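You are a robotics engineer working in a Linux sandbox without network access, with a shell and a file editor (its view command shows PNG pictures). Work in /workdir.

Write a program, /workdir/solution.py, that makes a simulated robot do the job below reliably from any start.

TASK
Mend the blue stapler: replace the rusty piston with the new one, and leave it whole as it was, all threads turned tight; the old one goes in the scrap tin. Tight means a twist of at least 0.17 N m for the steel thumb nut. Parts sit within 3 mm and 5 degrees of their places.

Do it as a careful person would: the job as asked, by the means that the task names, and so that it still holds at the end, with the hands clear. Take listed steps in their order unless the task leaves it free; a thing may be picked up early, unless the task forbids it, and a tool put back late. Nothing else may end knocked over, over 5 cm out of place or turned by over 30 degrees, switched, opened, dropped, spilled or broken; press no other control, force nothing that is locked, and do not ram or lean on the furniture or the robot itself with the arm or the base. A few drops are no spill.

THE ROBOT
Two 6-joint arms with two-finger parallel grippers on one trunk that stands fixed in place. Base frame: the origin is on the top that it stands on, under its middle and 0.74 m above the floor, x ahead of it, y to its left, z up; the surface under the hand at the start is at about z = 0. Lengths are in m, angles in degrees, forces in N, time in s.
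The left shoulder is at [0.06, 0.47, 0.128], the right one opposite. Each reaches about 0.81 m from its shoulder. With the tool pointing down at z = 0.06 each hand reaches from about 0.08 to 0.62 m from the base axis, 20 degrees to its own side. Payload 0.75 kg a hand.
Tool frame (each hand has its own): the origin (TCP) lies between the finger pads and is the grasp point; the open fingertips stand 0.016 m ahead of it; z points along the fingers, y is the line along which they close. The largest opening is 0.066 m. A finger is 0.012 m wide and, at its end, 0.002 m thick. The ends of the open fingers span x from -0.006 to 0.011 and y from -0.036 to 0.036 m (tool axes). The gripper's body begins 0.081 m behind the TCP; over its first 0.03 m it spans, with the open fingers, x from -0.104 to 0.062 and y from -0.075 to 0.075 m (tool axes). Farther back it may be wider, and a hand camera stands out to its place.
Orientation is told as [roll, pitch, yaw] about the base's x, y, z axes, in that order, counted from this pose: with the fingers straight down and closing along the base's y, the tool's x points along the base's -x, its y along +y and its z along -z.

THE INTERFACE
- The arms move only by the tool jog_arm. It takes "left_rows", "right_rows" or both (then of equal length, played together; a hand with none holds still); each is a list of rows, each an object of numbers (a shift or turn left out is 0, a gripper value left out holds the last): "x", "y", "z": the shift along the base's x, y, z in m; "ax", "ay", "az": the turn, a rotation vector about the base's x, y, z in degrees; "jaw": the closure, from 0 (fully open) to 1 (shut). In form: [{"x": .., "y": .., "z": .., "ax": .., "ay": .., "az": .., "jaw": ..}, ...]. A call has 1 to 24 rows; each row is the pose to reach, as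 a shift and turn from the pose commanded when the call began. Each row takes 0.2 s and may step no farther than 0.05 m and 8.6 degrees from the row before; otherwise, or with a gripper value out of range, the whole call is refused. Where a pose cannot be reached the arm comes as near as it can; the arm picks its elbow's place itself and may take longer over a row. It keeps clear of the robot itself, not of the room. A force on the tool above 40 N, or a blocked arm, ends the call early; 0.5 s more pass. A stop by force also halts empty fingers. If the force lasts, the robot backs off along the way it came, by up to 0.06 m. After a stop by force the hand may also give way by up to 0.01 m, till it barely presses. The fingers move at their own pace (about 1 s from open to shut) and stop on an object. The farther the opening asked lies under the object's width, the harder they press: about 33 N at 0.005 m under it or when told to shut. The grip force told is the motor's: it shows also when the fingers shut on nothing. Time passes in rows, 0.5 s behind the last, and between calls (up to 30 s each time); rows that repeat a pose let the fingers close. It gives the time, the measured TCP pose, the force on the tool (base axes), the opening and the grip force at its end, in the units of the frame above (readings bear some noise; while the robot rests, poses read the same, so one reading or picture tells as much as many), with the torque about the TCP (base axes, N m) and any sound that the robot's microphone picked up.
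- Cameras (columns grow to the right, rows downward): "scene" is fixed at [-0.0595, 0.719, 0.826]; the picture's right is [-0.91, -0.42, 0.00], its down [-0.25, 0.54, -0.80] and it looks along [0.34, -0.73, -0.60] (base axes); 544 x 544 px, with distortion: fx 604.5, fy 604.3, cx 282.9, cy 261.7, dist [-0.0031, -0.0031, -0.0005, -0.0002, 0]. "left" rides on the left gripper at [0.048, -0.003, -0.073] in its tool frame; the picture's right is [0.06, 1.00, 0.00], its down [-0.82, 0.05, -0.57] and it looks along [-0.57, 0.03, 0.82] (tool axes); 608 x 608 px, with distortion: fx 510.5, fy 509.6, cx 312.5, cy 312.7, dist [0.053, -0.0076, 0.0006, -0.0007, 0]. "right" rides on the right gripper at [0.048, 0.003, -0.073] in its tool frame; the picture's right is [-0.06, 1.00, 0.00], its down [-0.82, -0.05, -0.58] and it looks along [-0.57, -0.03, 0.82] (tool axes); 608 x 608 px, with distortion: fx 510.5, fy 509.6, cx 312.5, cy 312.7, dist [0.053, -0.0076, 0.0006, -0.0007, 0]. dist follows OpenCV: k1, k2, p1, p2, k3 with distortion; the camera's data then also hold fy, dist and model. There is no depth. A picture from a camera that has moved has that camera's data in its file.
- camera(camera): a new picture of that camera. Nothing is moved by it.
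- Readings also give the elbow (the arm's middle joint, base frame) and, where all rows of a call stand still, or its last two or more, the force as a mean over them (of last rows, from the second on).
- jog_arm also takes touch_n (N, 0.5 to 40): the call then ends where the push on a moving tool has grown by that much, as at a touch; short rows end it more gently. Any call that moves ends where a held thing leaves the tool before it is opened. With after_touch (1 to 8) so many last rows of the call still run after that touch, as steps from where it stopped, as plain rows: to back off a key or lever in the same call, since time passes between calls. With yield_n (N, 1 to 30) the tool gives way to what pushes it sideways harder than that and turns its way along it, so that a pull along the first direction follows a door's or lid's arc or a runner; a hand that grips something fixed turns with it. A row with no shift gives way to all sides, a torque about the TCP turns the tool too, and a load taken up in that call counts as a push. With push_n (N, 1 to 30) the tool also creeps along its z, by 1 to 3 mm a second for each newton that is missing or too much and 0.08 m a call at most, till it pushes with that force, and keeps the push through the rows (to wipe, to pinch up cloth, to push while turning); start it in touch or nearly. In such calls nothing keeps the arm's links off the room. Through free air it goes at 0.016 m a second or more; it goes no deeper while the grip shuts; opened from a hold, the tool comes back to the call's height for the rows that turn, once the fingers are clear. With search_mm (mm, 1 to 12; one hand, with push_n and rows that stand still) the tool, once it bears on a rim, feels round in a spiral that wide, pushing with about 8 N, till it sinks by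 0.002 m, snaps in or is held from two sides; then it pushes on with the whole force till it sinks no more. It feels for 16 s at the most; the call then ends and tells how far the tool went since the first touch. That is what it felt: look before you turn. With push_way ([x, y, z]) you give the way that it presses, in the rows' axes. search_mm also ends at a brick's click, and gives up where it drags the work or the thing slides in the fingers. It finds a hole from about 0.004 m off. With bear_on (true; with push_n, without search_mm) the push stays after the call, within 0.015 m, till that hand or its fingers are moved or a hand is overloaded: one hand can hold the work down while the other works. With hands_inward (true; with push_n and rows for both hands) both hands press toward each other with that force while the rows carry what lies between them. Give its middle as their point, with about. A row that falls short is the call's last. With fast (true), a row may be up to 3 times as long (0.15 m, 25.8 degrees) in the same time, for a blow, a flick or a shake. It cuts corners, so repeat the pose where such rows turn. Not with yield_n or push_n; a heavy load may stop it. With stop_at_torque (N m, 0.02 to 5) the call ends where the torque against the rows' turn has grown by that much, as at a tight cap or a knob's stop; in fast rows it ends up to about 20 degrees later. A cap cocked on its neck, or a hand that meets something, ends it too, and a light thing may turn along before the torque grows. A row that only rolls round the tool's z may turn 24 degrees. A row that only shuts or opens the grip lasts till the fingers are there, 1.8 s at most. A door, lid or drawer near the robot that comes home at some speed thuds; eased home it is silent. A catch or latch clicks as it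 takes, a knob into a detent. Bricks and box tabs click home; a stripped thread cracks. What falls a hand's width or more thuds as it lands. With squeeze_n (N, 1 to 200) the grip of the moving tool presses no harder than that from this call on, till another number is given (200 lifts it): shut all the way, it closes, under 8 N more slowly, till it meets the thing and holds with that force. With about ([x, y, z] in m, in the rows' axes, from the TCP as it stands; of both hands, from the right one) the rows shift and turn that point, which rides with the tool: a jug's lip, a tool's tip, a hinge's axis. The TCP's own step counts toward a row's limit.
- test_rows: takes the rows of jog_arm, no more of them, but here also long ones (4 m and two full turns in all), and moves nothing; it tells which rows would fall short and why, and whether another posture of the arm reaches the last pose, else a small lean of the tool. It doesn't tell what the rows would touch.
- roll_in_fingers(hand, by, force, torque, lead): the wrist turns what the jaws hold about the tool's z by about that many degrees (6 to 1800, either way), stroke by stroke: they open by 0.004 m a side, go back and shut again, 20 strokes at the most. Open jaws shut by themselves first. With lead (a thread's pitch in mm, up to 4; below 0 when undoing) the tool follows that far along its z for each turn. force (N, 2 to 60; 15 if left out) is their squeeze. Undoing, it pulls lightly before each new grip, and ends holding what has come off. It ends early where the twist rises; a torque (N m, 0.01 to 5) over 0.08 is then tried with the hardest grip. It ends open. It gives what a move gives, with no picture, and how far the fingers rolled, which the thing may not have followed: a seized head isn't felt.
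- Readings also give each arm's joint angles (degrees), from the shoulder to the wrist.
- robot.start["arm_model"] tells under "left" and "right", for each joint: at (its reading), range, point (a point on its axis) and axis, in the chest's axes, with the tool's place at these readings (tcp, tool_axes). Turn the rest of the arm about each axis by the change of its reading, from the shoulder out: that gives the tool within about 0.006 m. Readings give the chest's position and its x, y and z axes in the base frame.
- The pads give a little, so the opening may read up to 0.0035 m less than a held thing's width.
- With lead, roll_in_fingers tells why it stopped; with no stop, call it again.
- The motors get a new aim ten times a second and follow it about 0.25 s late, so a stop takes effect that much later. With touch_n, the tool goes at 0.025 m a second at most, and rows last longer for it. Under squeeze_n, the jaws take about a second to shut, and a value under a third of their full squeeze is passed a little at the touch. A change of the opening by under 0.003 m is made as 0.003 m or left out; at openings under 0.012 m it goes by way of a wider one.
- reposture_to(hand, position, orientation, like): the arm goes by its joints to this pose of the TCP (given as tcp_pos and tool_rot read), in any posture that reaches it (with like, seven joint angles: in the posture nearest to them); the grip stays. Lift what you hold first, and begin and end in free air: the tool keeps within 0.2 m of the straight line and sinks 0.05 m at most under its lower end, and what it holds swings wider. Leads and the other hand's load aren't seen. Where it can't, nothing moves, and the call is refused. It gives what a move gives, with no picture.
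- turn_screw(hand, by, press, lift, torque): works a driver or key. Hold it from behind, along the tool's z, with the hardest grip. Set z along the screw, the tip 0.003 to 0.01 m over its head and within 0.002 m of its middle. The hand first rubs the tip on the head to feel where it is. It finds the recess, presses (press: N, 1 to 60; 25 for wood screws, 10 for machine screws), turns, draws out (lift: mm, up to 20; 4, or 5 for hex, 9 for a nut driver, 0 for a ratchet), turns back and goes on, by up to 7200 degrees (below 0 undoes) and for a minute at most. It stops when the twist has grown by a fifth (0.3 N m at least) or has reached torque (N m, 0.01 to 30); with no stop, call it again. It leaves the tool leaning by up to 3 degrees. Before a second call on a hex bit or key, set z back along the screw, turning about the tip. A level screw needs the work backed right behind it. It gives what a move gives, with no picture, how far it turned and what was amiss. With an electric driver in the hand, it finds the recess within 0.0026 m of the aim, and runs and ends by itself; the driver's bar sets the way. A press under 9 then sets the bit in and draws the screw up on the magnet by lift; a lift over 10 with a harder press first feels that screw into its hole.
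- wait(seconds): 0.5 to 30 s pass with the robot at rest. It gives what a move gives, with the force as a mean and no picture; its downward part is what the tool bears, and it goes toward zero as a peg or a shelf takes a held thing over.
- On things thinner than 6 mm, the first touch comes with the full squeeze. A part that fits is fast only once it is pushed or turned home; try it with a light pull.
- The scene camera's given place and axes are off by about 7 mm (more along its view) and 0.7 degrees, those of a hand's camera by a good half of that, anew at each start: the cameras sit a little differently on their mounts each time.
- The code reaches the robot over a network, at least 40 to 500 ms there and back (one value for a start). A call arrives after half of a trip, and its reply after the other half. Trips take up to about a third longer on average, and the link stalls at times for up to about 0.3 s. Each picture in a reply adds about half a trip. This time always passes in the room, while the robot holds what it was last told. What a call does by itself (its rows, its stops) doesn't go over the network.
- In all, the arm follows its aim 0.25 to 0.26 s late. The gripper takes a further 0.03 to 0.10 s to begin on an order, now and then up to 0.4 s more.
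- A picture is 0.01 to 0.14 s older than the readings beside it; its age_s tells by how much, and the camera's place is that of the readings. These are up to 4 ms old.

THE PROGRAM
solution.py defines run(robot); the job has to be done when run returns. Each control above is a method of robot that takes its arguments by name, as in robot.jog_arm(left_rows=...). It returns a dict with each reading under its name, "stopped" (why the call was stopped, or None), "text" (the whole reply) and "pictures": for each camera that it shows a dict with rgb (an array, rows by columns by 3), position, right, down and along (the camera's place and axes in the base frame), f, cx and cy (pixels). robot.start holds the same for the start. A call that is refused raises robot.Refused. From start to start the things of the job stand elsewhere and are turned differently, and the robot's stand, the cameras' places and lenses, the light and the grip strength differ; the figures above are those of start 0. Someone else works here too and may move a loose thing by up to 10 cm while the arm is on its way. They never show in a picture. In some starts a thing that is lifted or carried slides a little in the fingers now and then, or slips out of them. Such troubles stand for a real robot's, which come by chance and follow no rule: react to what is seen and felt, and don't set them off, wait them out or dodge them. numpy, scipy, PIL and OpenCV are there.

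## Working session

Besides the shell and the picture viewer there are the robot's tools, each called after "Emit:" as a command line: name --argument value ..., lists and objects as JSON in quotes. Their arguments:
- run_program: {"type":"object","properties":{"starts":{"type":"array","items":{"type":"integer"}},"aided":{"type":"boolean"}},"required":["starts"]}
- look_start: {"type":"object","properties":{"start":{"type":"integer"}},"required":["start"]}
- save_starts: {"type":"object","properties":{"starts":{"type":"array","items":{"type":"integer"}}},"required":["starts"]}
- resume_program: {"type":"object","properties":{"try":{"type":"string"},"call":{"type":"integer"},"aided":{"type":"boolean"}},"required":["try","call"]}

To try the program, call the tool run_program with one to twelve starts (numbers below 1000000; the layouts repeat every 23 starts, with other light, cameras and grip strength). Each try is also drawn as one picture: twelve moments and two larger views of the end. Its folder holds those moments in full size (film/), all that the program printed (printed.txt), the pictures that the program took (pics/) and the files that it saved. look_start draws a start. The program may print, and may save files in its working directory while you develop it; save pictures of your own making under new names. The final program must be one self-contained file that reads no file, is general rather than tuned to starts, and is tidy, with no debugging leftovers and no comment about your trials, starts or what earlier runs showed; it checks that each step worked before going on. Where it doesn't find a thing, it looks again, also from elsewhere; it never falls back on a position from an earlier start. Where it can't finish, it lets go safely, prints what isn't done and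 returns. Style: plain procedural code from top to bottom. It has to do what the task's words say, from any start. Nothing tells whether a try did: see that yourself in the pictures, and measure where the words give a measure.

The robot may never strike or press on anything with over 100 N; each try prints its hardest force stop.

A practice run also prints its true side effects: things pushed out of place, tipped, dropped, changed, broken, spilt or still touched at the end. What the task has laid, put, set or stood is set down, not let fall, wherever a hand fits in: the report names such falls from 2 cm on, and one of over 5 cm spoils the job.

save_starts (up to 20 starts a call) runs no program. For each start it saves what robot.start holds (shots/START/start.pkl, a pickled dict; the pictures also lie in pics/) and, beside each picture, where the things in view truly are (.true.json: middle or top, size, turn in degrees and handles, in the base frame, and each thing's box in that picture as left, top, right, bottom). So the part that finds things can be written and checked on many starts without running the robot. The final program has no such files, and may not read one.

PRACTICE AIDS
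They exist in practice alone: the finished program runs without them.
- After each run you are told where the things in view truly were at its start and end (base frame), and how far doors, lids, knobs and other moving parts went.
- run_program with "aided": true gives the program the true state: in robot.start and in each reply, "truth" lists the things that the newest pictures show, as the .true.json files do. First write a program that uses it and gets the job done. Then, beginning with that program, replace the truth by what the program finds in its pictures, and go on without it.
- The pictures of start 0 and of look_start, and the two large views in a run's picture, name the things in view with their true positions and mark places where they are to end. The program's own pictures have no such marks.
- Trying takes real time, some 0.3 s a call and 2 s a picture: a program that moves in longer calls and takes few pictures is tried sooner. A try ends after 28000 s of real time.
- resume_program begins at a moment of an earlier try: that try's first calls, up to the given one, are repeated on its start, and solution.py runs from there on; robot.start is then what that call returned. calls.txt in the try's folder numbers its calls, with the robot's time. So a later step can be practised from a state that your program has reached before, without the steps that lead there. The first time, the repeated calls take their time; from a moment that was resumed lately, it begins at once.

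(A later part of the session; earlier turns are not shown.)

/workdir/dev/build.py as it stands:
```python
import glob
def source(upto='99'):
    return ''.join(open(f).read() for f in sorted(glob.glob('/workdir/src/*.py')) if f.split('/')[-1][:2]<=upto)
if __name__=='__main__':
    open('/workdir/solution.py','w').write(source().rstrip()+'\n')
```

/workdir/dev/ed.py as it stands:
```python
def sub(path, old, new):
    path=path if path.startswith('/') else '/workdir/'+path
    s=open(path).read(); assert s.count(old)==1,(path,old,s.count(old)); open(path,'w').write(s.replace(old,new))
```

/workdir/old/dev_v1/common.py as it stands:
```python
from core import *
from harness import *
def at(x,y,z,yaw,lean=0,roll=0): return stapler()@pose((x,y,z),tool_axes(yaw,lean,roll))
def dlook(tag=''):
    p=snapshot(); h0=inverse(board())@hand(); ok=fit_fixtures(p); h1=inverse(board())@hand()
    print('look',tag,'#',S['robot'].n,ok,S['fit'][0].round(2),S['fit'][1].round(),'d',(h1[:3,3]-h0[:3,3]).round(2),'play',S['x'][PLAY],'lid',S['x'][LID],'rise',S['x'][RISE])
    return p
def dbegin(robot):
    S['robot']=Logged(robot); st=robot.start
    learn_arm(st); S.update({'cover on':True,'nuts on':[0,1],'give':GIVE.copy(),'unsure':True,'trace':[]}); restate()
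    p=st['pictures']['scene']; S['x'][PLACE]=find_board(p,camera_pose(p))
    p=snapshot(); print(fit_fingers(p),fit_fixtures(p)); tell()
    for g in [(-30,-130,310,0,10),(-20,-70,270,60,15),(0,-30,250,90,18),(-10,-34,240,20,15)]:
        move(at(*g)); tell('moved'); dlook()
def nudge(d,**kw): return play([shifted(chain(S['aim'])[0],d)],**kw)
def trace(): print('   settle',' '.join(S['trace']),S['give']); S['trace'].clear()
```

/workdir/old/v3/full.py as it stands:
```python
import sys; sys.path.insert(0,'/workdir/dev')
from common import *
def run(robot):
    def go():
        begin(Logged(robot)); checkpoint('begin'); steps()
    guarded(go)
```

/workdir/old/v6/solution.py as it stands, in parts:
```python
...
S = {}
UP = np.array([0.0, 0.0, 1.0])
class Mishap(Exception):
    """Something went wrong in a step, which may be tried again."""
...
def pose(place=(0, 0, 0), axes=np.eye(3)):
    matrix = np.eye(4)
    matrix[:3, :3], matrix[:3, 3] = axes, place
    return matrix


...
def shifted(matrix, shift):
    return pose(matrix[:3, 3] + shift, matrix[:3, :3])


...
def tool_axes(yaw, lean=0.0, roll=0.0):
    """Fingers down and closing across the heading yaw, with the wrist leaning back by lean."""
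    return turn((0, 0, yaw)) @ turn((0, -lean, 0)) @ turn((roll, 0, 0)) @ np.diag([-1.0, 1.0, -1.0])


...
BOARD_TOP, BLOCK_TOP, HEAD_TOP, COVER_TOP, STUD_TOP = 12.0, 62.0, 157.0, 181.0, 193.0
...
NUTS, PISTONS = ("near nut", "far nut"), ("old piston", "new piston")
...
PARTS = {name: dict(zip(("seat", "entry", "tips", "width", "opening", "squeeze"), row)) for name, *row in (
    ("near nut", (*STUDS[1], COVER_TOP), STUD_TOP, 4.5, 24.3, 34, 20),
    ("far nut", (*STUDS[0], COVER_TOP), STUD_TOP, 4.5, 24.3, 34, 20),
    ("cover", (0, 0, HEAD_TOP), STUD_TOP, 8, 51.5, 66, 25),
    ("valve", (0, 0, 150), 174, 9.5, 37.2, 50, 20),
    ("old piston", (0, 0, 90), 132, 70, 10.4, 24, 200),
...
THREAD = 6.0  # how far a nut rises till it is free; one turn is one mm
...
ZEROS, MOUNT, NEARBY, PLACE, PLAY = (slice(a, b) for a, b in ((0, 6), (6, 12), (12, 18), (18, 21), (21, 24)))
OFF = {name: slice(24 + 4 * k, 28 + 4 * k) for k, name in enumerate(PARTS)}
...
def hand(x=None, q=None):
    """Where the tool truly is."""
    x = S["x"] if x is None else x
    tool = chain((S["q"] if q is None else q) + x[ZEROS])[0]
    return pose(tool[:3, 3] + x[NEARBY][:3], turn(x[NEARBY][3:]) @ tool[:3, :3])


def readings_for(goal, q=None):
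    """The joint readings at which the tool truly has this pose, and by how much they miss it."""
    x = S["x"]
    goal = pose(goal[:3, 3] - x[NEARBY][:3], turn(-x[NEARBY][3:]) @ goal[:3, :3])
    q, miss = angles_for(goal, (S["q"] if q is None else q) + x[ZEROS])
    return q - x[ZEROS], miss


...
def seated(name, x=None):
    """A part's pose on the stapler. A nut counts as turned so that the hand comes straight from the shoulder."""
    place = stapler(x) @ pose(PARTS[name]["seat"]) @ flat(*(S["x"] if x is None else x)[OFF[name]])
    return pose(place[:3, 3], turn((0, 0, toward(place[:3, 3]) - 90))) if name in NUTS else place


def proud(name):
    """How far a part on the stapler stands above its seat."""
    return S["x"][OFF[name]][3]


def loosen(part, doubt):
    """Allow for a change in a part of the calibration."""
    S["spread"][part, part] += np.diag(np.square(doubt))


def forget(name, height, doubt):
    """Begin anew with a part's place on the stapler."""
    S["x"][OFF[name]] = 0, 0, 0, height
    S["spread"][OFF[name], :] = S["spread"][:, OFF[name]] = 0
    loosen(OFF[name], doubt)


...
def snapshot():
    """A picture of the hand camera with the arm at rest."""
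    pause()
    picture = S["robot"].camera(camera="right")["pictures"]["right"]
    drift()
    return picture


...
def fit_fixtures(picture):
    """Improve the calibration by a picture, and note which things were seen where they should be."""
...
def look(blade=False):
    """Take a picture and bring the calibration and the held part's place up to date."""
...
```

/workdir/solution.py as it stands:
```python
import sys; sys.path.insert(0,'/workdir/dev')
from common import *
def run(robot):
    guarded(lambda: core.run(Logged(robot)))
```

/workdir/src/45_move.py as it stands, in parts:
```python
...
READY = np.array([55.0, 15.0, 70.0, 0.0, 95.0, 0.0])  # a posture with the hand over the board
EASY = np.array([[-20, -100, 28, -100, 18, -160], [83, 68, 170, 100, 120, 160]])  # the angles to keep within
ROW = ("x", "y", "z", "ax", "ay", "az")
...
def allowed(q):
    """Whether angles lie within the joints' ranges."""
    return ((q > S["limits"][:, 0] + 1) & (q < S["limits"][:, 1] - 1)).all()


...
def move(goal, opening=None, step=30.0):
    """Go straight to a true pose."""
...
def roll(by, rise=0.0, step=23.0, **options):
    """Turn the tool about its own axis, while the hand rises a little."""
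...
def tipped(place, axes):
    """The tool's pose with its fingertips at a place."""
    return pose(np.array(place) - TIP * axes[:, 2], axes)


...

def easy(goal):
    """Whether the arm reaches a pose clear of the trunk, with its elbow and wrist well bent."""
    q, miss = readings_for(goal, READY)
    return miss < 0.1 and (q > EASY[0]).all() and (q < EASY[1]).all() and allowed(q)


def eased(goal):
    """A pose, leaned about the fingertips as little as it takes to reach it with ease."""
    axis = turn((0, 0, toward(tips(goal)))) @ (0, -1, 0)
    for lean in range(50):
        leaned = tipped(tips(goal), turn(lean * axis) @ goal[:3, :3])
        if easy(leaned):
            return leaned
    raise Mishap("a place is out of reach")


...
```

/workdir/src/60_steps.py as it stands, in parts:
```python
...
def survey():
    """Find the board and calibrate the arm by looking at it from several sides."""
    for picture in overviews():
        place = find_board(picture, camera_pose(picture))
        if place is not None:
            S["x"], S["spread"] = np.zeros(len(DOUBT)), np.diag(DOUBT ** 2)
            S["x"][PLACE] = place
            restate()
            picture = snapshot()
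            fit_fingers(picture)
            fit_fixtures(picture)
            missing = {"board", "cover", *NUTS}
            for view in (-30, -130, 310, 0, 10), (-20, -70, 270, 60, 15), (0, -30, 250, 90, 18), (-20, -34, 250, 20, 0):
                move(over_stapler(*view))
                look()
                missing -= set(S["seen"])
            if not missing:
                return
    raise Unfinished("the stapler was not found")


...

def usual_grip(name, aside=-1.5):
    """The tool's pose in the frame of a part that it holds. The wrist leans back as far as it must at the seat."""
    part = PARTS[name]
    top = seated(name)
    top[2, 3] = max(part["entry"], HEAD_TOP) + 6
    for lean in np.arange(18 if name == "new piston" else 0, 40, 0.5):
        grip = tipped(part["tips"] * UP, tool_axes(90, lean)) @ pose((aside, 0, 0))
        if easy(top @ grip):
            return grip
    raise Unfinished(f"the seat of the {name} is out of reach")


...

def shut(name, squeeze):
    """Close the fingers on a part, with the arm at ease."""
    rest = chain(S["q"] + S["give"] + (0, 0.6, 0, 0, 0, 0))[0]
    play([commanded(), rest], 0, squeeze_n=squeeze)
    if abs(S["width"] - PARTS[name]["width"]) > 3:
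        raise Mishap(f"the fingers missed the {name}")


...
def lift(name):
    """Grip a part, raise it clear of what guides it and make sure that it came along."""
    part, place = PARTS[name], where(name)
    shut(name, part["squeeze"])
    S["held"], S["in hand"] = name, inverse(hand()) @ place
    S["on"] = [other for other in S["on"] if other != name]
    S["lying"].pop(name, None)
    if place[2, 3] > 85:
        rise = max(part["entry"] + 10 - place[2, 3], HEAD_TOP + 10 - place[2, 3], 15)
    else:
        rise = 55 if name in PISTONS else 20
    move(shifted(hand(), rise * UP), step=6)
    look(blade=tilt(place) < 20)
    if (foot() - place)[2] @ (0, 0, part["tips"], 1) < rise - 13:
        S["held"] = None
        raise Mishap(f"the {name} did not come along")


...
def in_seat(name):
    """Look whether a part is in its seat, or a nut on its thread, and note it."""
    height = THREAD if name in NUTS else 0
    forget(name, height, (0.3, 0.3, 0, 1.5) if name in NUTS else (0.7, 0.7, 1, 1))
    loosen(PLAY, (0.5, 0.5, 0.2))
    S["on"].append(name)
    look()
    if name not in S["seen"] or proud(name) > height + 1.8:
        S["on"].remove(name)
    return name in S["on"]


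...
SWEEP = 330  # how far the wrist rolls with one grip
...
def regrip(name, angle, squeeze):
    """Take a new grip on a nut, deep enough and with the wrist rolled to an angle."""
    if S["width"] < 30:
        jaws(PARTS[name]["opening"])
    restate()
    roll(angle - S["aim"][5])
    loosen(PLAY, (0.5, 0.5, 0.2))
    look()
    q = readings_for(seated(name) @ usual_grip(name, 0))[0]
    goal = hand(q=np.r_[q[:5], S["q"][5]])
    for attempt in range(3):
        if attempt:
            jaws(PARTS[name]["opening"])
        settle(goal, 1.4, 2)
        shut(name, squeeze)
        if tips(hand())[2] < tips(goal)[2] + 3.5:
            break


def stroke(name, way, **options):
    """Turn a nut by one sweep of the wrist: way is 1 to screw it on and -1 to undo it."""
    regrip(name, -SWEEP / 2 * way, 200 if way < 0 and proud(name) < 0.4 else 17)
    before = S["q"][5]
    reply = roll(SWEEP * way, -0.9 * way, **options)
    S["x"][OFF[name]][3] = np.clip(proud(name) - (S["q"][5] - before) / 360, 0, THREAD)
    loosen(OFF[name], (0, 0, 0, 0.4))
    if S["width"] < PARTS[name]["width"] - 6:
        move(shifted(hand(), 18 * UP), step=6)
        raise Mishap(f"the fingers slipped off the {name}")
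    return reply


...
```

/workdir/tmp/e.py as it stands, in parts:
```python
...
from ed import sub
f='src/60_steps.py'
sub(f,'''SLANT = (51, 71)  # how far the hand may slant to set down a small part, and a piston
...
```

```bash
cd /workdir/dev; python3 - <<'E'
from ed import sub
ST,MV='src/60_steps.py','src/45_move.py'
sub(MV,'EASY = np.array([[-20, -100, 28, -100, 18, -160], [83, 68, 170, 100, 120, 160]])  # the angles to keep within','EASY = np.array([[-20, -100, 28, -100, 18], [83, 68, 170, 100, 120]])  # the angles to keep within, but for the roll')
sub(MV,'''def easy(goal):
    """Whether the arm reaches a pose clear of the trunk, with its elbow and wrist well bent."""
    q, miss = readings_for(goal, READY)
    return miss < 0.1 and (q > EASY[0]).all() and (q < EASY[1]).all() and allowed(q)
''','''def easy(goal, most_roll=160):
    """Whether the arm reaches a pose clear of the trunk, with its elbow and wrist well bent."""
    q, miss = readings_for(goal, READY)
    return miss < 0.1 and (q[:5] > EASY[0]).all() and (q[:5] < EASY[1]).all() and abs(q[5]) < most_roll and allowed(q)
''')
sub(MV,'        if easy(leaned):','        if easy(leaned, 180):')
sub(ST,'''def usual_grip(name, aside=-1.5):
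    """The tool's pose in the frame of a part that it holds. The wrist leans back as far as it must at the seat."""
    part = PARTS[name]
    top = seated(name)
    top[2, 3] = max(part["entry"], HEAD_TOP) + 6
    for lean in np.arange(18 if name == "new piston" else 0, 40, 0.5):
        grip = tipped(part["tips"] * UP, tool_axes(90, lean)) @ pose((aside, 0, 0))
''','''def usual_grip(name, turning=False):
    """The tool's pose in the frame of a part that it holds. The wrist leans back as far as it must at the seat."""
    part = PARTS[name]
    top = seated(name)
    top[2, 3] = COVER_TOP + THREAD if turning else max(part["entry"], HEAD_TOP) + 6
    for lean in np.arange(18 if name == "new piston" else 0, 40, 0.5):
        grip = tipped(part["tips"] * UP, tool_axes(90, lean)) @ pose((0 if turning else -1.5, 0, 0))
''')
s=open('/workdir/'+ST).read().replace('usual_grip(name, 0)','usual_grip(name, turning=True)'); open('/workdir/'+ST,'w').write(s)
sub(ST,'''def shut(name, squeeze):''','''def lose(name):
    """Forget where a part is, so that it is looked for before it is touched again."""
    S["on"] = [other for other in S["on"] if other != name]
    S["lying"].pop(name, None)


def back_off(name, why):
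    """Rise with the fingers that have closed on nothing, and give the attempt up."""
    lose(name)
    move(eased(shifted(hand(), 18 * UP)), step=6)
    raise Mishap(why)


def shut(name, squeeze):''')
sub(ST,'''    if abs(S["width"] - PARTS[name]["width"]) > 3:
        raise Mishap(f"the fingers missed the {name}")
''','''    if S["width"] < PARTS[name]["width"] - 6:
        back_off(name, f"the fingers missed the {name}")
    if abs(S["width"] - PARTS[name]["width"]) > 3:
        raise Mishap(f"the fingers took the {name} amiss")
''')
sub(ST,'''    S["on"] = [other for other in S["on"] if other != name]
    S["lying"].pop(name, None)
    if place[2, 3] > 85:''','''    lose(name)
    if place[2, 3] > 85:''')
sub(ST,'''    move(shifted(hand(), rise * UP), step=6)
    look(blade''','''    goal = shifted(hand(), rise * UP)
    move(eased(goal) if name in NUTS else goal, step=6)
    look(blade''')
sub(ST,'''    height = THREAD if name in NUTS else 0
    forget(name, height, (0.3, 0.3, 0, 1.5) if name in NUTS else (0.7, 0.7, 1, 1))
    loosen(PLAY, (0.5, 0.5, 0.2))
    S["on"].append(name)
    look()
    if name not in S["seen"] or proud(name) > height + 1.8:
        S["on"].remove(name)
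    return name in S["on"]
''','''    picture = snapshot()
    loosen(PLAY, (0.5, 0.5, 0.2))
    S["on"].append(name)
    for height in (THREAD, THREAD / 2, 0) if name in NUTS else (0,):
        forget(name, height, (0.3, 0.3, 0, 1.5) if name in NUTS else (0.7, 0.7, 1, 1))
        fit_fixtures(picture)
        if name in S["seen"] and proud(name) < height + 1.8:
            return True
    lose(name)
    return False
''')
sub(ST,'''    """Turn a nut by one sweep of the wrist: way is 1 to screw it on and -1 to undo it."""
''','''    """Turn a nut by one sweep of the wrist: way is 1 to screw it on and -1 to undo it.

    Off its thread a nut can climb up its stud, so there it is looked at before the fingers open.
    """
''')
sub(ST,'''    before = S["q"][5]
    reply = roll(SWEEP * way, -0.9 * way, **options)
    S["x"][OFF[name]][3] = np.clip(proud(name) - (S["q"][5] - before) / 360, 0, THREAD)
''','''    angle, height = S["q"][5], proud(name)
    reply = roll(SWEEP * way, -0.9 * way, **options)
    S["x"][OFF[name]][3] = np.clip(height - (S["q"][5] - angle) / 360, 0, THREAD)
''')
sub(ST,'''        move(shifted(hand(), 18 * UP), step=6)
        raise Mishap(f"the fingers slipped off the {name}")
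''','''        back_off(name, f"the fingers slipped off the {name}")
    if max(height, proud(name)) > THREAD - 0.4:
        loosen(PLAY, (0.5, 0.5, 0.2))
        look()
        if name not in S["seen"] or proud(name) > THREAD + 1.8:
            lift(name)
            raise Mishap(f"the {name} climbed up its stud")
''')
E
cd ..; python3 dev/build.py; awk 'length>120{print NR": "$0}' solution.py; sed -n '/^def lift/,/^def release/p' solution.py
```

```text
def lift(name):
    """Grip a part, raise it clear of what guides it and make sure that it came along."""
    part, place = PARTS[name], where(name)
    shut(name, part["squeeze"])
    S["held"], S["in hand"] = name, inverse(hand()) @ place
    lose(name)
    if place[2, 3] > 85:
        rise = max(part["entry"] + 10 - place[2, 3], HEAD_TOP + 10 - place[2, 3], 15)
    else:
        rise = 55 if name in PISTONS else 20
    goal = shifted(hand(), rise * UP)
    move(eased(goal) if name in NUTS else goal, step=6)
    look(blade=tilt(place) < 20)
    if (foot() - place)[2] @ (0, 0, part["tips"], 1) < rise - 13:
        S["held"] = None
        raise Mishap(f"the {name} did not come along")


def release(name):
```

```bash
cd /workdir; ls; ls src dev; wc -l solution.py src/*.py
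```

```text
__pycache__
dev
old
pics
runs
shots
solution.py
src
start0
tmp
tools_mont.py
dev:
__pycache__
an_err.py
an_fing.py
an_fric.py
an_steps.py
an_steps2.py
an_steps3.py
an_steps4.py
ba.py
ba2.py
build.py
common.py
core.py
ed.py
fit_fing.py
fit_head.py
full.py
geo0.py
harness.py
lib0.py
ov.py
shapefit.py
t_blade.py
t_blade2.py
t_blade3.py
t_blade4.py
t_board.py
t_body.py
t_cal.py
t_close.py
t_held.py
t_jolt.py
t_map.py
t_mount.py
t_nat.py
t_plan.py
t_search.py
t_shut.py
t_str.py
t_sum.py
t_v.py
tr.py

src:
10_head.py
20_shapes.py
30_match.py
40_arm.py
45_move.py
50_see.py
55_room.py
57_search.py
60_steps.py
  1598 solution.py
    89 src/10_head.py
   163 src/20_shapes.py
   177 src/30_match.py
   119 src/40_arm.py
   192 src/45_move.py
   147 src/50_see.py
    47 src/55_room.py
   115 src/57_search.py
   549 src/60_steps.py
  3196 total
```

```bash
cd /workdir; cat dev/full.py; cat dev/common.py; cat dev/build.py
```

```text
import sys; sys.path.insert(0,'/workdir/dev')
from common import *
def run(robot):
    guarded(lambda: core.run(Logged(robot)))
"""Wraps the real source with logging, for practice runs."""
import core, harness, functools, traceback, builtins
from core import *
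from harness import *
DEPTH=[0]
def clock(): return S['robot'].last.get('clock',0)
def say(*a): log('#%d t%.0f'%(S['robot'].n,clock()),' '*DEPTH[0],*a)
def loud(*a):
    say(*a); builtins.print('#%d'%S['robot'].n,*a)
core.print=loud
def brief(a): return ' '.join(str(x) if isinstance(x,(str,int)) else '%.1f'%x if isinstance(x,float) else getattr(x,'__name__','') for x in a)
def watch(name,after=None,before=False):
    f=getattr(core,name)
    @functools.wraps(f)
    def g(*a,**k):
        if before: say('>',name,brief(a))
        n0=S['robot'].n if 'robot' in S else 0
        DEPTH[0]+=before
        try: r=f(*a,**k)
        finally: DEPTH[0]-=before
        if after: after(r,a,k,n0)
        return r
    setattr(core,name,g); globals()[name]=g
def state_line():
    h=inverse(stapler())@hand(); r=S['robot'].last
    s='tips %s lean %s w %.1f'%(core.tips(h).round(1),np.degrees(h[:2,2]).round(1),S['width'])
    if S['held']:
        w=h@S['in hand']; s='foot %s tilt %s yaw %.1f w %.1f'%(w[:3,3].round(1),np.degrees(w[:2,2]).round(1),heading(w),S['width'])
    return s+' F %s'%r.get('right_force')
KEY={'old piston':'rusty','new piston':'new p','near nut':'nut','far nut':'nut'}
def show(name,place):
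    w=board()@place; c=corners_of(name,w); return 'board %s tilt %.0f axis %.0f base-mid %s'%(place[:3,3].round(1),tilt(place),np.degrees(np.arctan2(place[1,2],place[0,2])),((c.min(0)+c.max(0))/2).round())
LAST=[]
def a_match(r,a,k,n0): LAST.append((r[0],r[2],r[3]))
def a_fix(r,a,k,n0):
    _,sh,am=LAST[-1]; LAST.clear()
    say('fit',' '.join('%s:%.2f/%d'%(n[:5].replace(' ',''),s,m) for n,s,m in zip(fixtures(),sh,am) if m>0),'OK' if S['seen'] else 'FAILED','play',S['x'][PLAY].round(1),'proud',' '.join('%.1f'%proud(n) for n in S['on']))
def fits(l): return ' '.join('%s %.2f/%d'%(n.round(1),s[0],m[0]) for n,s,m in l)
def a_held(r,a,k,n0):
    say('held',S['held'],fits(LAST),state_line()); LAST.clear()
    truths(KEY.get(S['held'],S['held']))
def a_still(r,a,k,n0):
    say('still',a[1],r,fits(LAST[-2:]), show(a[1],S['lying'][a[1]]) if a[1] in S['lying'] else ''); LAST.clear()
    truths(KEY.get(a[1],a[1]))
def a_best(r,a,k,n0):
    say('finds',a[1],np.round(a[2]),a[3],len(r),*[show(a[1],x)+';' for x in r[:2]]); LAST.clear(); truths(KEY.get(a[1],a[1]))
def a_settle(r,a,k,n0):
    pt=a[3] if len(a)>3 else (0,0,16.5); say('settled in',S['robot'].n-n0,'err',(apply(hand(),pt)-apply(a[0],pt)).round(1),'give',S['give'].round(1))
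def a_state(tag): return lambda r,a,k,n0: say(tag,brief(a),'' if isinstance(r,(dict,np.ndarray)) or r is None else r,state_line())
def a_roll(r,a,k,n0):
    if S['width']<30: say('roll %.0f'%a[0],'q6 %.1f lead %.2f twist %.2f'%(S['q'][5],(S['aim']-S['q'])[5],S['twist']),state_line())
def a_move(r,a,k,n0):
    if k.get('step',30)<=6: say('moved',state_line())
def a_step(r,a,k,n0): checkpoint('n%d'%S['robot'].n)
watch('match',a_match); watch('fit_fixtures',a_fix); watch('fit_held',a_held); watch('still_there',a_still); watch('finds',a_best); watch('settle',a_settle)
watch('roll',a_roll); watch('move',a_move)
for n in ('shut','circle'): watch(n,a_state(n))
for n in ('come_to','lift','park','scrap','put_in','sink','unscrew','screw_on','tighten','release','search','set_in_order','let_go','odd_grip'): watch(n,a_state('< '+n),True)
watch('achieve',a_step,True); watch('in_seat',a_state('in_seat'))
def steps(first=0,last=99):
    for k,(_,*step) in enumerate(core.STEPS):
        if first<=k<=last: core.achieve(*step)
def guarded(f):
    try: f()
    except Exception:
        log(traceback.format_exc()); builtins.print(traceback.format_exc()[-900:]); checkpoint('crash')
    finally: dump()
def sabotage(plan):
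    """plan: {(name,'off'|'on'): rise}; lets the part go once at that rise."""
    real=core.lift
    def lift(name):
        key=(name,'off' if name in S['on'] else 'on')
        if key not in plan: return real(name)
        rise=plan.pop(key); part=PARTS[name]
        core.shut(name,part['squeeze']); S['in hand']=inverse(hand())@core.where(name)
        S['on']=[o for o in S['on'] if o!=name]; S['lying'].pop(name,None)
        for way in ([(0,0,rise)] if np.isscalar(rise) else rise): core.move(shifted(hand(),board()[:3,:3]@way),step=10)
        jaws(part['width']+6); core.move(eased(shifted(hand(),25*UP))); jaws(0); loud('SABOTAGE',key,rise); checkpoint('sab%d'%S['robot'].n)
        raise Mishap('dropped on purpose')
    core.lift=lift
def start_number():
    import os; return int(os.getcwd().split('start')[-1])
import glob
def source(upto='99'):
    return ''.join(open(f).read() for f in sorted(glob.glob('/workdir/src/*.py')) if f.split('/')[-1][:2]<=upto)
if __name__=='__main__':
    open('/workdir/solution.py','w').write(source().rstrip()+'\n')
```

```bash
cd /workdir; sed -n 1,420p solution.py
```

```text
"""Mend the blue stapler with the right arm.

The thumb nuts, the cover and the valve come off and are set down on the board, the rusty piston goes into the tin,
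the new one into the bore, and the rest goes back on. The steps are listed at the end of the file.

The pictures of the hand camera are matched against the edges of the known things. That tells where they are,
and it calibrates the arm's joints and the camera's mount as the work goes on.
Lengths are in mm and angles in degrees, except where the robot is spoken to. Poses are 4 x 4 matrices.
"""
import cv2
import numpy as np
from scipy.spatial import ConvexHull
from scipy.spatial.transform import Rotation

# All that is known in this run. Of the arm: the joint readings "q" and their "aim", the jaws' "width", the "twist"
# on the tool, and the calibration "x" with its "spread". Of the parts: those "on" the stapler, the one "held" with
# its pose "in hand", and the poses on the board of those "lying" about.
S = {}
UP = np.array([0.0, 0.0, 1.0])


class Mishap(Exception):
    """Something went wrong in a step, which may be tried again."""


class Unfinished(Exception):
    """A step cannot be done."""


# ---------------------------------------------------------------- poses

def turn(vector):
    """The rotation matrix of a rotation vector."""
    return cv2.Rodrigues(np.radians(np.asarray(vector, float)))[0]


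def turn_of(matrix):
    return Rotation.from_matrix(matrix[:3, :3]).as_rotvec(degrees=True)


def pose(place=(0, 0, 0), axes=np.eye(3)):
    matrix = np.eye(4)
    matrix[:3, :3], matrix[:3, 3] = axes, place
    return matrix


def small(six):
    """A pose from a shift and a rotation vector."""
    return pose(six[:3], turn(six[3:]))


def flat(x, y, yaw, z=0.0):
    """An upright pose."""
    return pose((x, y, z), turn((0, 0, yaw)))


def inverse(matrix):
    return pose(-matrix[:3, :3].T @ matrix[:3, 3], matrix[:3, :3].T)


def apply(matrix, points):
    return np.asarray(points, float) @ matrix[:3, :3].T + matrix[:3, 3]


def shifted(matrix, shift):
    return pose(matrix[:3, 3] + shift, matrix[:3, :3])


def unit(vectors):
    return vectors / (np.linalg.norm(vectors, axis=-1, keepdims=True) + 1e-12)


def heading(matrix):
    return np.degrees(np.arctan2(matrix[1, 0], matrix[0, 0]))


def tilt(matrix):
    return np.degrees(np.arccos(np.clip(matrix[2, 2], -1, 1)))


def wrapped(angle, period=360.0):
    return (angle + period / 2) % period - period / 2


def tool_axes(yaw, lean=0.0, roll=0.0):
    """Fingers down and closing across the heading yaw, with the wrist leaning back by lean."""
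    return turn((0, 0, yaw)) @ turn((0, -lean, 0)) @ turn((roll, 0, 0)) @ np.diag([-1.0, 1.0, -1.0])


# ---------------------------------------------------------------- shapes of the things

def line(a, b, step):
    """Samples along an edge: place, direction and spacing of each."""
    a, b = np.array(a, float), np.array(b, float)
    length = np.linalg.norm(b - a)
    count = max(int(length / step), 2)
    share = (np.arange(count)[:, None] + 1) / (count + 1)
    return np.c_[a + share * (b - a), np.tile((b - a) / length, (count, 1)), np.full(count, length / count)]


def outline(corners, z, step):
    """Edge samples round a level polygon."""
    return np.vstack([line((*a, z), (*b, z), step) for a, b in zip(corners, np.roll(corners, -1, 0))])


def rim(radius, z, middle=(0, 0), step=1.5):
    """Edge samples round a level circle."""
    count = max(int(2 * np.pi * radius / step), 12)
    angle = np.arange(count) * 2 * np.pi / count
    c, s, one = np.cos(angle), np.sin(angle), np.ones(count)
    return np.c_[middle[0] + radius * c, middle[1] + radius * s, z * one, -s, c, 0 * one,
                 2 * np.pi * radius / count * one]


def oblong(x0, x1, y0, y1):
    return np.array([(x0, y0), (x1, y0), (x1, y1), (x0, y1)], float)


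def rounded(half_x, half_y, radius):
    """The corners of an oblong with round ends."""
    angle = np.radians(np.linspace(0, 90, 7))
    quarter = np.c_[half_x + radius * (np.cos(angle) - 1), half_y + radius * (np.sin(angle) - 1)]
    return np.vstack([quarter, quarter[::-1] * (-1, 1), -quarter, quarter[::-1] * (1, -1)])


def block(xs, ys, zs, step):
    """Points that fill a box."""
    rows = [np.linspace(low, high, int(np.ceil((high - low) / step)) + 1) for low, high in (xs, ys, zs)]
    return np.stack(np.meshgrid(*rows), -1).reshape(-1, 3)


def hull(points):
    """A convex solid: its planes and its corners."""
    found = ConvexHull(points)
    return np.unique(found.equations.round(6), axis=0), np.asarray(points, float)[found.vertices]


def prism(corners, z0, z1):
    return hull([(x, y, z) for x, y in corners for z in (z0, z1)])


def drum(radius, z0, z1, middle=(0, 0)):
    return prism(rim(radius, 0, middle, radius / 2.6)[:, :2], z0, z1)


def shape(edges=(), solids=(), rods=()):
    """Edges to match, solids that hide things, and upright rods (x, y, radius, z0, z1) seen by their flanks."""
    return {"edges": np.vstack([np.zeros((0, 7)), *edges]), "solids": list(solids), "rods": list(rods)}


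def turned(*profile):
    """A round part, by the radius and height of each of its rims."""
    walls = [(a, b) for a, b in zip(profile, profile[1:]) if a[1] != b[1]]
    solids = [hull(np.vstack([rim(radius, z, step=radius / 2.6)[:, :3] for radius, z in wall])) for wall in walls]
    return shape([rim(*corner) for corner in profile], solids, [(0, 0, *a, b[1]) for a, b in walls if a[0] == b[0]])


# The board and the stapler have their origin on the table, under the bore; y runs from the handle to the nose.
# The stapler's plate is clamped between the stops, and the new piston stands in a hole of the block.
BOARD_TOP, BLOCK_TOP, HEAD_TOP, COVER_TOP, STUD_TOP = 12.0, 62.0, 157.0, 181.0, 193.0
STUDS = [(0.0, 34.1), (0.0, -34.1)]
HOLES = [(40.0, -259.0), (40.0, -331.0)]
QUARTER = [(26.0, 25.0), (23.3, 35.0), (16.0, 42.3), (6.0, 45.0)]
HALF = QUARTER + [(-x, y) for x, y in QUARTER[::-1]]
OVAL = np.array(HALF + [(-x, -y) for x, y in HALF])
STOPS = ([oblong(x - 5.7, x + 5.7, y - 9.7, y + 9.7) for x in (-62.5, 62.5) for y in (18.5, -128.5)]
         + [oblong(x - 9.7, x + 9.7, y - 5.7, y + 5.7) for x in (-18.6, 18.6) for y in (62.5, -172.5)])
BOARD_PLAN = oblong(-170, 130, -390, 290)
BLOCK_PLAN = oblong(20, 60, -351, -239)
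PLATE_PLAN = oblong(-54.2, 54.2, -165, 55)

BOARD = shape(
    [outline(BOARD_PLAN, BOARD_TOP, 10), outline(BLOCK_PLAN, BLOCK_TOP, 3), rim(7.4, BLOCK_TOP, HOLES[1], 3)]
    + [outline(stop, 23.8, 3) for stop in STOPS],
    [prism(BLOCK_PLAN, BOARD_TOP, BLOCK_TOP)])
STAPLER = shape(
    [outline(PLATE_PLAN, 20.7, 6), outline(rounded(25.15, 45.2, 22.3), HEAD_TOP, 2)]
    + [rim(2, STUD_TOP, stud) for stud in STUDS] + [rim(16.25, HEAD_TOP), rim(18.6, HEAD_TOP)],
    [prism(OVAL, 135, HEAD_TOP), drum(26, 65, 135), prism(oblong(-20, 20, -165, 0), 88, 132),
     prism(oblong(-13, 13, -185, 10), 21, 60), prism(oblong(-11, 11, -160, -130), 60, 90),
     prism(oblong(-8, 8, -195, -165), 102, 118), prism(oblong(-28, 28, -120, -45), 21, 50)]
    + [drum(2.7, HEAD_TOP, STUD_TOP, stud) for stud in STUDS],
    [(*stud, *part) for stud in STUDS for part in ((2.73, 160, 175), (2.9, 180, 190))])
GROUND = shape(solids=[prism(oblong(-600, 600, -700, 700), -20, 0), prism(BOARD_PLAN, 0, BOARD_TOP),
                       prism(PLATE_PLAN, BOARD_TOP, 20.7)] + [prism(stop, BOARD_TOP, 23.8) for stop in STOPS])

# The hand keeps out of the room behind the board, where the leaflet leans, and off the robot's trunk.
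LEAFLET = shape(solids=[hull([(x, y, z) for x, z in ((158, 0), (250, 270), (600, 270), (600, 0))
                              for y in (-700, 700)])])
TRUNK = shape(solids=[drum(55, 0, 700)])

# The loose things have their origin in the middle of their foot. An upright one is matched by its upper edges.
COVER = shape([outline(OVAL, 24, 2), outline(OVAL, 0, 2)], [prism(OVAL, 0, 24)])
VALVE = turned((6.85, 0), (14.7, 0), (16, 7), (19, 7), (19, 19.05), (6.85, 19.05))
NUT = turned((3.3, 0), (7, 0), (7, 4), (11.9, 4), (12.5, 5), (12.5, 13), (11.9, 14.1), (3.3, 14.1))
PISTON = turned((15.5, 44.1), (15.5, 53.2), (5.9, 53.2), (5.9, 84))
BLADE = shape([line((-4.8, y, 0), (4.8, y, 0), 0.7) for y in (-1, 1)]
              + [line((x, 0, 0), (x, 0, 42), 1.5) for x in (-5.5, 5.5)], [prism(oblong(-5.3, 5.3, -1, 1), 0, 44)])
TIN = shape([outline(rounded(49.5, 69.5, 7), 25, 4)],
            [prism(oblong(-50, 50, -70, 70), 0, 4)] + [prism(oblong(x - 2, x + 2, -70, 70), 0, 24) for x in (-48, 48)]
            + [prism(oblong(-50, 50, y - 2, y + 2), 0, 24) for y in (-68, 68)])
UPRIGHT_COVER = shape([outline(OVAL, 24, 2)], [prism(OVAL * 1.03, 0, 24)])
UPRIGHT_VALVE = shape([rim(18.85, 19.05), rim(6.7, 19.05)], [drum(19.3, 6, 19)])
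UPRIGHT_NUT = shape([rim(11.9, 14.1), rim(3.25, 14.1)], [drum(12.3, 4, 14)])
UPRIGHT_PISTON = shape([rim(15.55, 53.2), rim(5, 84.1, step=1)], [drum(15.5, 44, 53), drum(5.9, 53, 83.5)],
                       [(0, 0, 5.93, 56, 82)])

NUTS, PISTONS = ("near nut", "far nut"), ("old piston", "new piston")

# For each loose thing: its two shapes, the height of the middle of its grip, and the pitches at which it can rest.
LOOSE = {name: dict(zip(("upright", "whole", "middle", "rests"), row)) for names, *row in (
    (NUTS, UPRIGHT_NUT, NUT, 9, (0, 90, 180)),
    (["cover"], UPRIGHT_COVER, COVER, 12, (0,)),
    (["valve"], UPRIGHT_VALVE, VALVE, 13, (0, 90, 180)),
    (PISTONS, UPRIGHT_PISTON, PISTON, 72, (0, 108)),
    (["tin"], TIN, TIN, 12, (0,))) for name in names}

# For each part: where its foot sits, the height of its foot when it first meets what guides it there,
# how far over its foot the fingertips take it, and its width there, with the opening and squeeze for it.
PARTS = {name: dict(zip(("seat", "entry", "tips", "width", "opening", "squeeze"), row)) for name, *row in (
    ("near nut", (*STUDS[1], COVER_TOP), STUD_TOP, 4.5, 24.3, 34, 20),
    ("far nut", (*STUDS[0], COVER_TOP), STUD_TOP, 4.5, 24.3, 34, 20),
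    ("cover", (0, 0, HEAD_TOP), STUD_TOP, 8, 51.5, 66, 25),
    ("valve", (0, 0, 150), 174, 9.5, 37.2, 50, 20),
    ("old piston", (0, 0, 90), 132, 70, 10.4, 24, 200),
    ("new piston", (0, 0, 90), 132, 71.5, 10.4, 22, 200))}
THREAD = 6.0  # how far a nut rises till it is free; one turn is one mm


def finger_shape(side):
    """The edges and the body of one finger of the shut hand, in the tool's frame."""
    mirror = np.array([1, side, 1])
    back, front = (-1.6, 0, 16.3), (8.0, 0.1, 16.5)
    edges = [line(a * mirror, b * mirror, 2)
             for a, b in ((back, front), (back, (-23.9, 6.3, -45)), ((8.6, 2.4, 15), (16.4, 20.6, -25)))]
    body = np.array([(-2.2, -0.4, 16.8), (8.5, -0.4, 16.8), (-2.2, 2.5, 16.8), (9, 2.8, 16.8),
                     (-14, -0.4, -60), (30, -0.4, -60), (-14, 16, -60), (32, 16, -60)])
    slide = np.array([(x, y, z) for x in (-14, 18) for y in (3, 70) for z in (-70, -38)])
    return shape(edges), shape(solids=[hull(body * mirror), hull(slide * mirror)])


FINGER_EDGES, FINGER_BODIES = zip(finger_shape(-1), finger_shape(1))

# Points all over a finger of the shut hand, and over the gripper's rail, bracket, camera and wrist.
FINGER_POINTS = np.vstack([
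    block((-2 - 0.42 * k, 8.5 + 0.28 * k), (0, 2.5 + 0.5 * k), (16.5 - k, 16.5 - k), 4 + k / 8)
    for k in (0, 4, 8, 12, 17, 22, 28, 35, 43, 52, 62, 72, 82)])
BODY_POINTS = np.vstack([block(*ranges, 14) for ranges in (
    ((-35, 45), (-75, 75), (-111, -70)), ((-104, -35), (-28, 28), (-140, -95)),
    ((34, 66), (-22, 22), (-111, -56)), ((-35, 35), (-35, 35), (-240, -111)))])


# ---------------------------------------------------------------- matching shapes to a picture

def camera_pose(picture):
    axes = Rotation.from_matrix(np.array([picture["right"], picture["down"], picture["along"]]).T).as_matrix()
    return pose(1000 * np.array(picture["position"]), axes)


def pixels(picture, points):
    """Where points given in the camera's frame show in its picture."""
    x, y = np.moveaxis(points[..., :2] / np.maximum(points[..., 2:], 1.0), -1, 0)
    k1, k2, p1, p2, k3 = picture.get("dist", np.zeros(5))
    r2 = np.minimum(x * x + y * y, 2.0)
    bulge = 1 + r2 * (k1 + r2 * (k2 + r2 * k3))
    u = x * bulge + 2 * p1 * x * y + p2 * (r2 + 2 * x * x)
    v = y * bulge + 2 * p2 * x * y + p1 * (r2 + 2 * y * y)
    return np.stack([picture["cx"] + picture["f"] * u, picture["cy"] + picture.get("fy", picture["f"]) * v], -1)


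def inside(picture, spots, margin=5):
    height, width = picture["rgb"].shape[:2]
    return ((spots > margin) & (spots < np.array([width, height]) - 1 - margin)).all(-1)


def read_at(image, spots):
    """An image's values at spots between its pixels."""
    grid = spots.reshape(-1, 2).astype(np.float32)
    count = len(grid)
    grid = np.resize(grid, (count // 1024 + 1, 1024, 2))
    values = cv2.remap(image, grid, None, cv2.INTER_LINEAR, borderMode=cv2.BORDER_REPLICATE)
    return values.reshape(-1, *image.shape[2:])[:count].reshape(spots.shape[:-1] + image.shape[2:])


def last_cover(points, things):
    """The share of the way from each point to the origin at which the last thing is left; 0 where there is none."""
    covered = np.zeros(len(points))
    for form, place in things:
        back = inverse(place)
        local, eye = apply(back, points), back[:3, 3]
        for planes, _ in form["solids"]:
            at_point = local @ planes[:, :3].T + planes[:, 3] + 0.4
            rise = planes[:, :3] @ eye + planes[:, 3] + 0.4 - at_point
            cut = -at_point / np.where(np.abs(rise) < 1e-9, 1e-9, rise)
            enters = np.where(rise <= -1e-9, cut, 0).max(1).clip(0)
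            leaves = np.where(rise > -1e-9, cut, 1).min(1).clip(max=1)
            covered = np.maximum(covered, leaves * (enters < leaves))
    return covered


def edges_seen(form, place):
    """A shape's edges together with the flanks of its rods as the camera sees them."""
    edges, eye = [form["edges"]], inverse(place)[:3, 3]
    for x, y, radius, z0, z1 in form["rods"]:
        away = np.hypot(eye[0] - x, eye[1] - y)
        if away > 1.5 * radius:
            for side in (-1, 1):
                angle = np.arctan2(eye[1] - y, eye[0] - x) + side * np.arccos(radius / away)
                foot = (x + radius * np.cos(angle), y + radius * np.sin(angle))
                edges.append(line((*foot, z0), (*foot, z1), 1.5))
    return np.vstack(edges)


def samples(picture, forms, places, blockers):
    """The edge samples in view: whose they are, their own place, pixel, normal and weight."""
    edges = [edges_seen(form, place) for form, place in zip(forms, places)]
    owner = np.concatenate([np.full(len(e), i) for i, e in enumerate(edges)])
    points = np.vstack([apply(place, e[:, :3]) for e, place in zip(edges, places)])
    along = np.vstack([e[:, 3:6] @ place[:3, :3].T for e, place in zip(edges, places)])
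    edges = np.vstack(edges)
    spots = pixels(picture, points)
    along = (pixels(picture, points + 0.1 * along) - spots) * 10 * edges[:, 6:]
    keep = (points[:, 2] > 20) & inside(picture, spots)
    keep[keep] = last_cover(points[keep], list(zip(forms, places)) + blockers) == 0
    normal = unit(along[keep])[:, ::-1] * (-1, 1)
    weight = np.minimum(np.linalg.norm(along[keep], axis=1) / 8, 1)
    return owner[keep], edges[keep, :3], spots[keep], normal, weight


def edge_maps(picture):
    """For each of eight directions, how far each pixel is from an edge of that direction."""
    if "maps" not in picture:
        soft = cv2.GaussianBlur(np.sqrt(picture["rgb"].astype(np.float32) + 12) * 22, (0, 0), 1.3)
        gx, gy = cv2.Sobel(soft, cv2.CV_32F, 1, 0), cv2.Sobel(soft, cv2.CV_32F, 0, 1)
        found = cv2.Canny(gx.astype(np.int16), gy.astype(np.int16), 11, 22, L2gradient=True) > 0
        angle = np.degrees(np.arctan2(2 * (gx * gy).sum(2), (gx * gx - gy * gy).sum(2))) / 2
        picture["maps"] = np.array([
            cv2.distanceTransform(np.uint8(~(found & (np.abs(wrapped(angle - 22.5 * k, 180)) < 19))), cv2.DIST_L2, 3)
            for k in range(8)])
    return picture["maps"]


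def closeness(picture, spots, normal, width):
    """From 0 to 1: how near each spot is to an edge that runs its way."""
    maps = edge_maps(picture)
    way = np.round(np.degrees(np.arctan2(normal[..., 1], normal[..., 0])) / 22.5).astype(int) % 8
    column = np.round(spots[..., 0]).astype(int).clip(0, maps.shape[2] - 1)
    row = np.round(spots[..., 1]).astype(int).clip(0, maps.shape[1] - 1)
    near = 1 / (1 + (maps[way, row, column] / width) ** 2)
    return np.where(inside(picture, spots, 0), near, 0.25)


def rough_step(picture, spots, normal, weight, slope):
    """Search, in units of the uncertainty, for the step that lays most samples on edges."""
    some = slice(None, None, len(spots) // 220 + 1)
    spots, normal, weight, slope = spots[some], normal[some], weight[some], slope[some]
    _, size, ways = np.linalg.svd(slope.reshape(-1, slope.shape[2]), full_matrices=False)
    size = size / np.sqrt(len(spots))
    ways, size = ways[size > 0.5], size[size > 0.5]
    if not len(size) or size[0] < 1.3:
        return np.zeros(slope.shape[2])
    moves = (slope @ ways.T).reshape(-1, len(size)).T
    random = np.random.default_rng(0)
    tries = random.normal(size=(int(np.clip(150 * size[0], 600, 5000)), len(size))) * 1.3
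    tries[0] = 0
    width = np.clip(size[0] / 4, 2, 8)
    for _ in range(7):
        near = closeness(picture, spots + (tries @ moves).reshape(len(tries), -1, 2), normal, width)
        score = near @ weight / weight.sum() - 0.004 * (tries ** 2).sum(1)
        best = tries[np.argsort(-score)[:40]]
        scatter = random.normal(size=(15 * len(best), len(size))) * np.minimum(0.7 * width / size, 0.6)
        tries = np.vstack([best, np.repeat(best, 15, 0) + scatter])
        width = max(0.7 * width, 1.5)
    return best[0] @ ways


def edge_offsets(picture, spots, normal, reach):
    """How far along its normal each sample is from the picture's edge, and whether there is one."""
    if "soft" not in picture:
        picture["soft"] = cv2.GaussianBlur(picture["rgb"].astype(np.float32), (0, 0), 0.8)
    steps = np.arange(-reach - 1, reach + 1.1, 0.5)
    along = normal[:, ::-1] * (-1, 1)
    across = spots[:, None] + steps[:, None] * normal[:, None]
    colours = sum(read_at(picture["soft"], across + k * along[:, None]) for k in (-2, 0, 2)) / 3
    rise = np.linalg.norm(colours[:, 2:] - colours[:, :-2], axis=2)
    before, at, after, steps = rise[:, :-2], rise[:, 1:-1], rise[:, 2:], steps[2:-2]
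    peak = (at >= before) & (at >= after) & (at > 1.5 + 0.012 * colours[:, 2:-2].mean(2))
    merit = peak * np.sqrt(at) * np.exp(-(steps / reach) ** 2)
    pick = np.arange(len(spots)), merit.argmax(1)
    bend = np.minimum(before[pick] - 2 * at[pick] + after[pick], -1e-6)
    return steps[pick[1]] + 0.25 * (before[pick] - after[pick]) / bend, peak[pick]


def match(picture, forms, places_at, mean, spread, blockers=(), rough=True, noise=1.5):
    """Adjust numbers (mean, with the covariance spread) till the shapes at places_at(numbers) fit the picture.

    Gives the numbers, their new covariance, and for each shape the share of its edges that fit and their amount.
    """
    values, vectors = np.linalg.eigh(spread)
    root = vectors * np.sqrt(values.clip(1e-12))
    step, certainty = np.zeros(len(mean)), np.eye(len(mean))
    for reach in ([0, 0] if rough else []) + [4, 3, 2.5, 2, 2]:
        places = places_at(mean + root @ step)
        owner, points, spots, normal, weight = samples(picture, forms, places, list(blockers))
        if len(spots) < 8:
            return mean, spread, np.zeros(len(forms)), np.zeros(len(forms))
        slope = np.zeros((len(spots), 2, len(mean)))
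        for k in range(len(mean)):
            nudged = np.array(places_at(mean + root @ step + 1e-3 * root[:, k]))[owner]
            moved = np.einsum("nij,nj->ni", nudged[:, :3, :3], points) + nudged[:, :3, 3]
            slope[:, :, k] = (pixels(picture, moved) - spots) / 1e-3
        if reach == 0:
            scale = 0.3 if step.any() else 1.0
            step = step + scale * rough_step(picture, spots, normal, weight, scale * slope)
            continue
        offset, found = edge_offsets(picture, spots, normal, reach)
        slope = np.einsum("ni,nik->nk", normal, slope)
        change = np.zeros(len(mean))
        for _ in range(4):
            miss = offset - slope @ change
```

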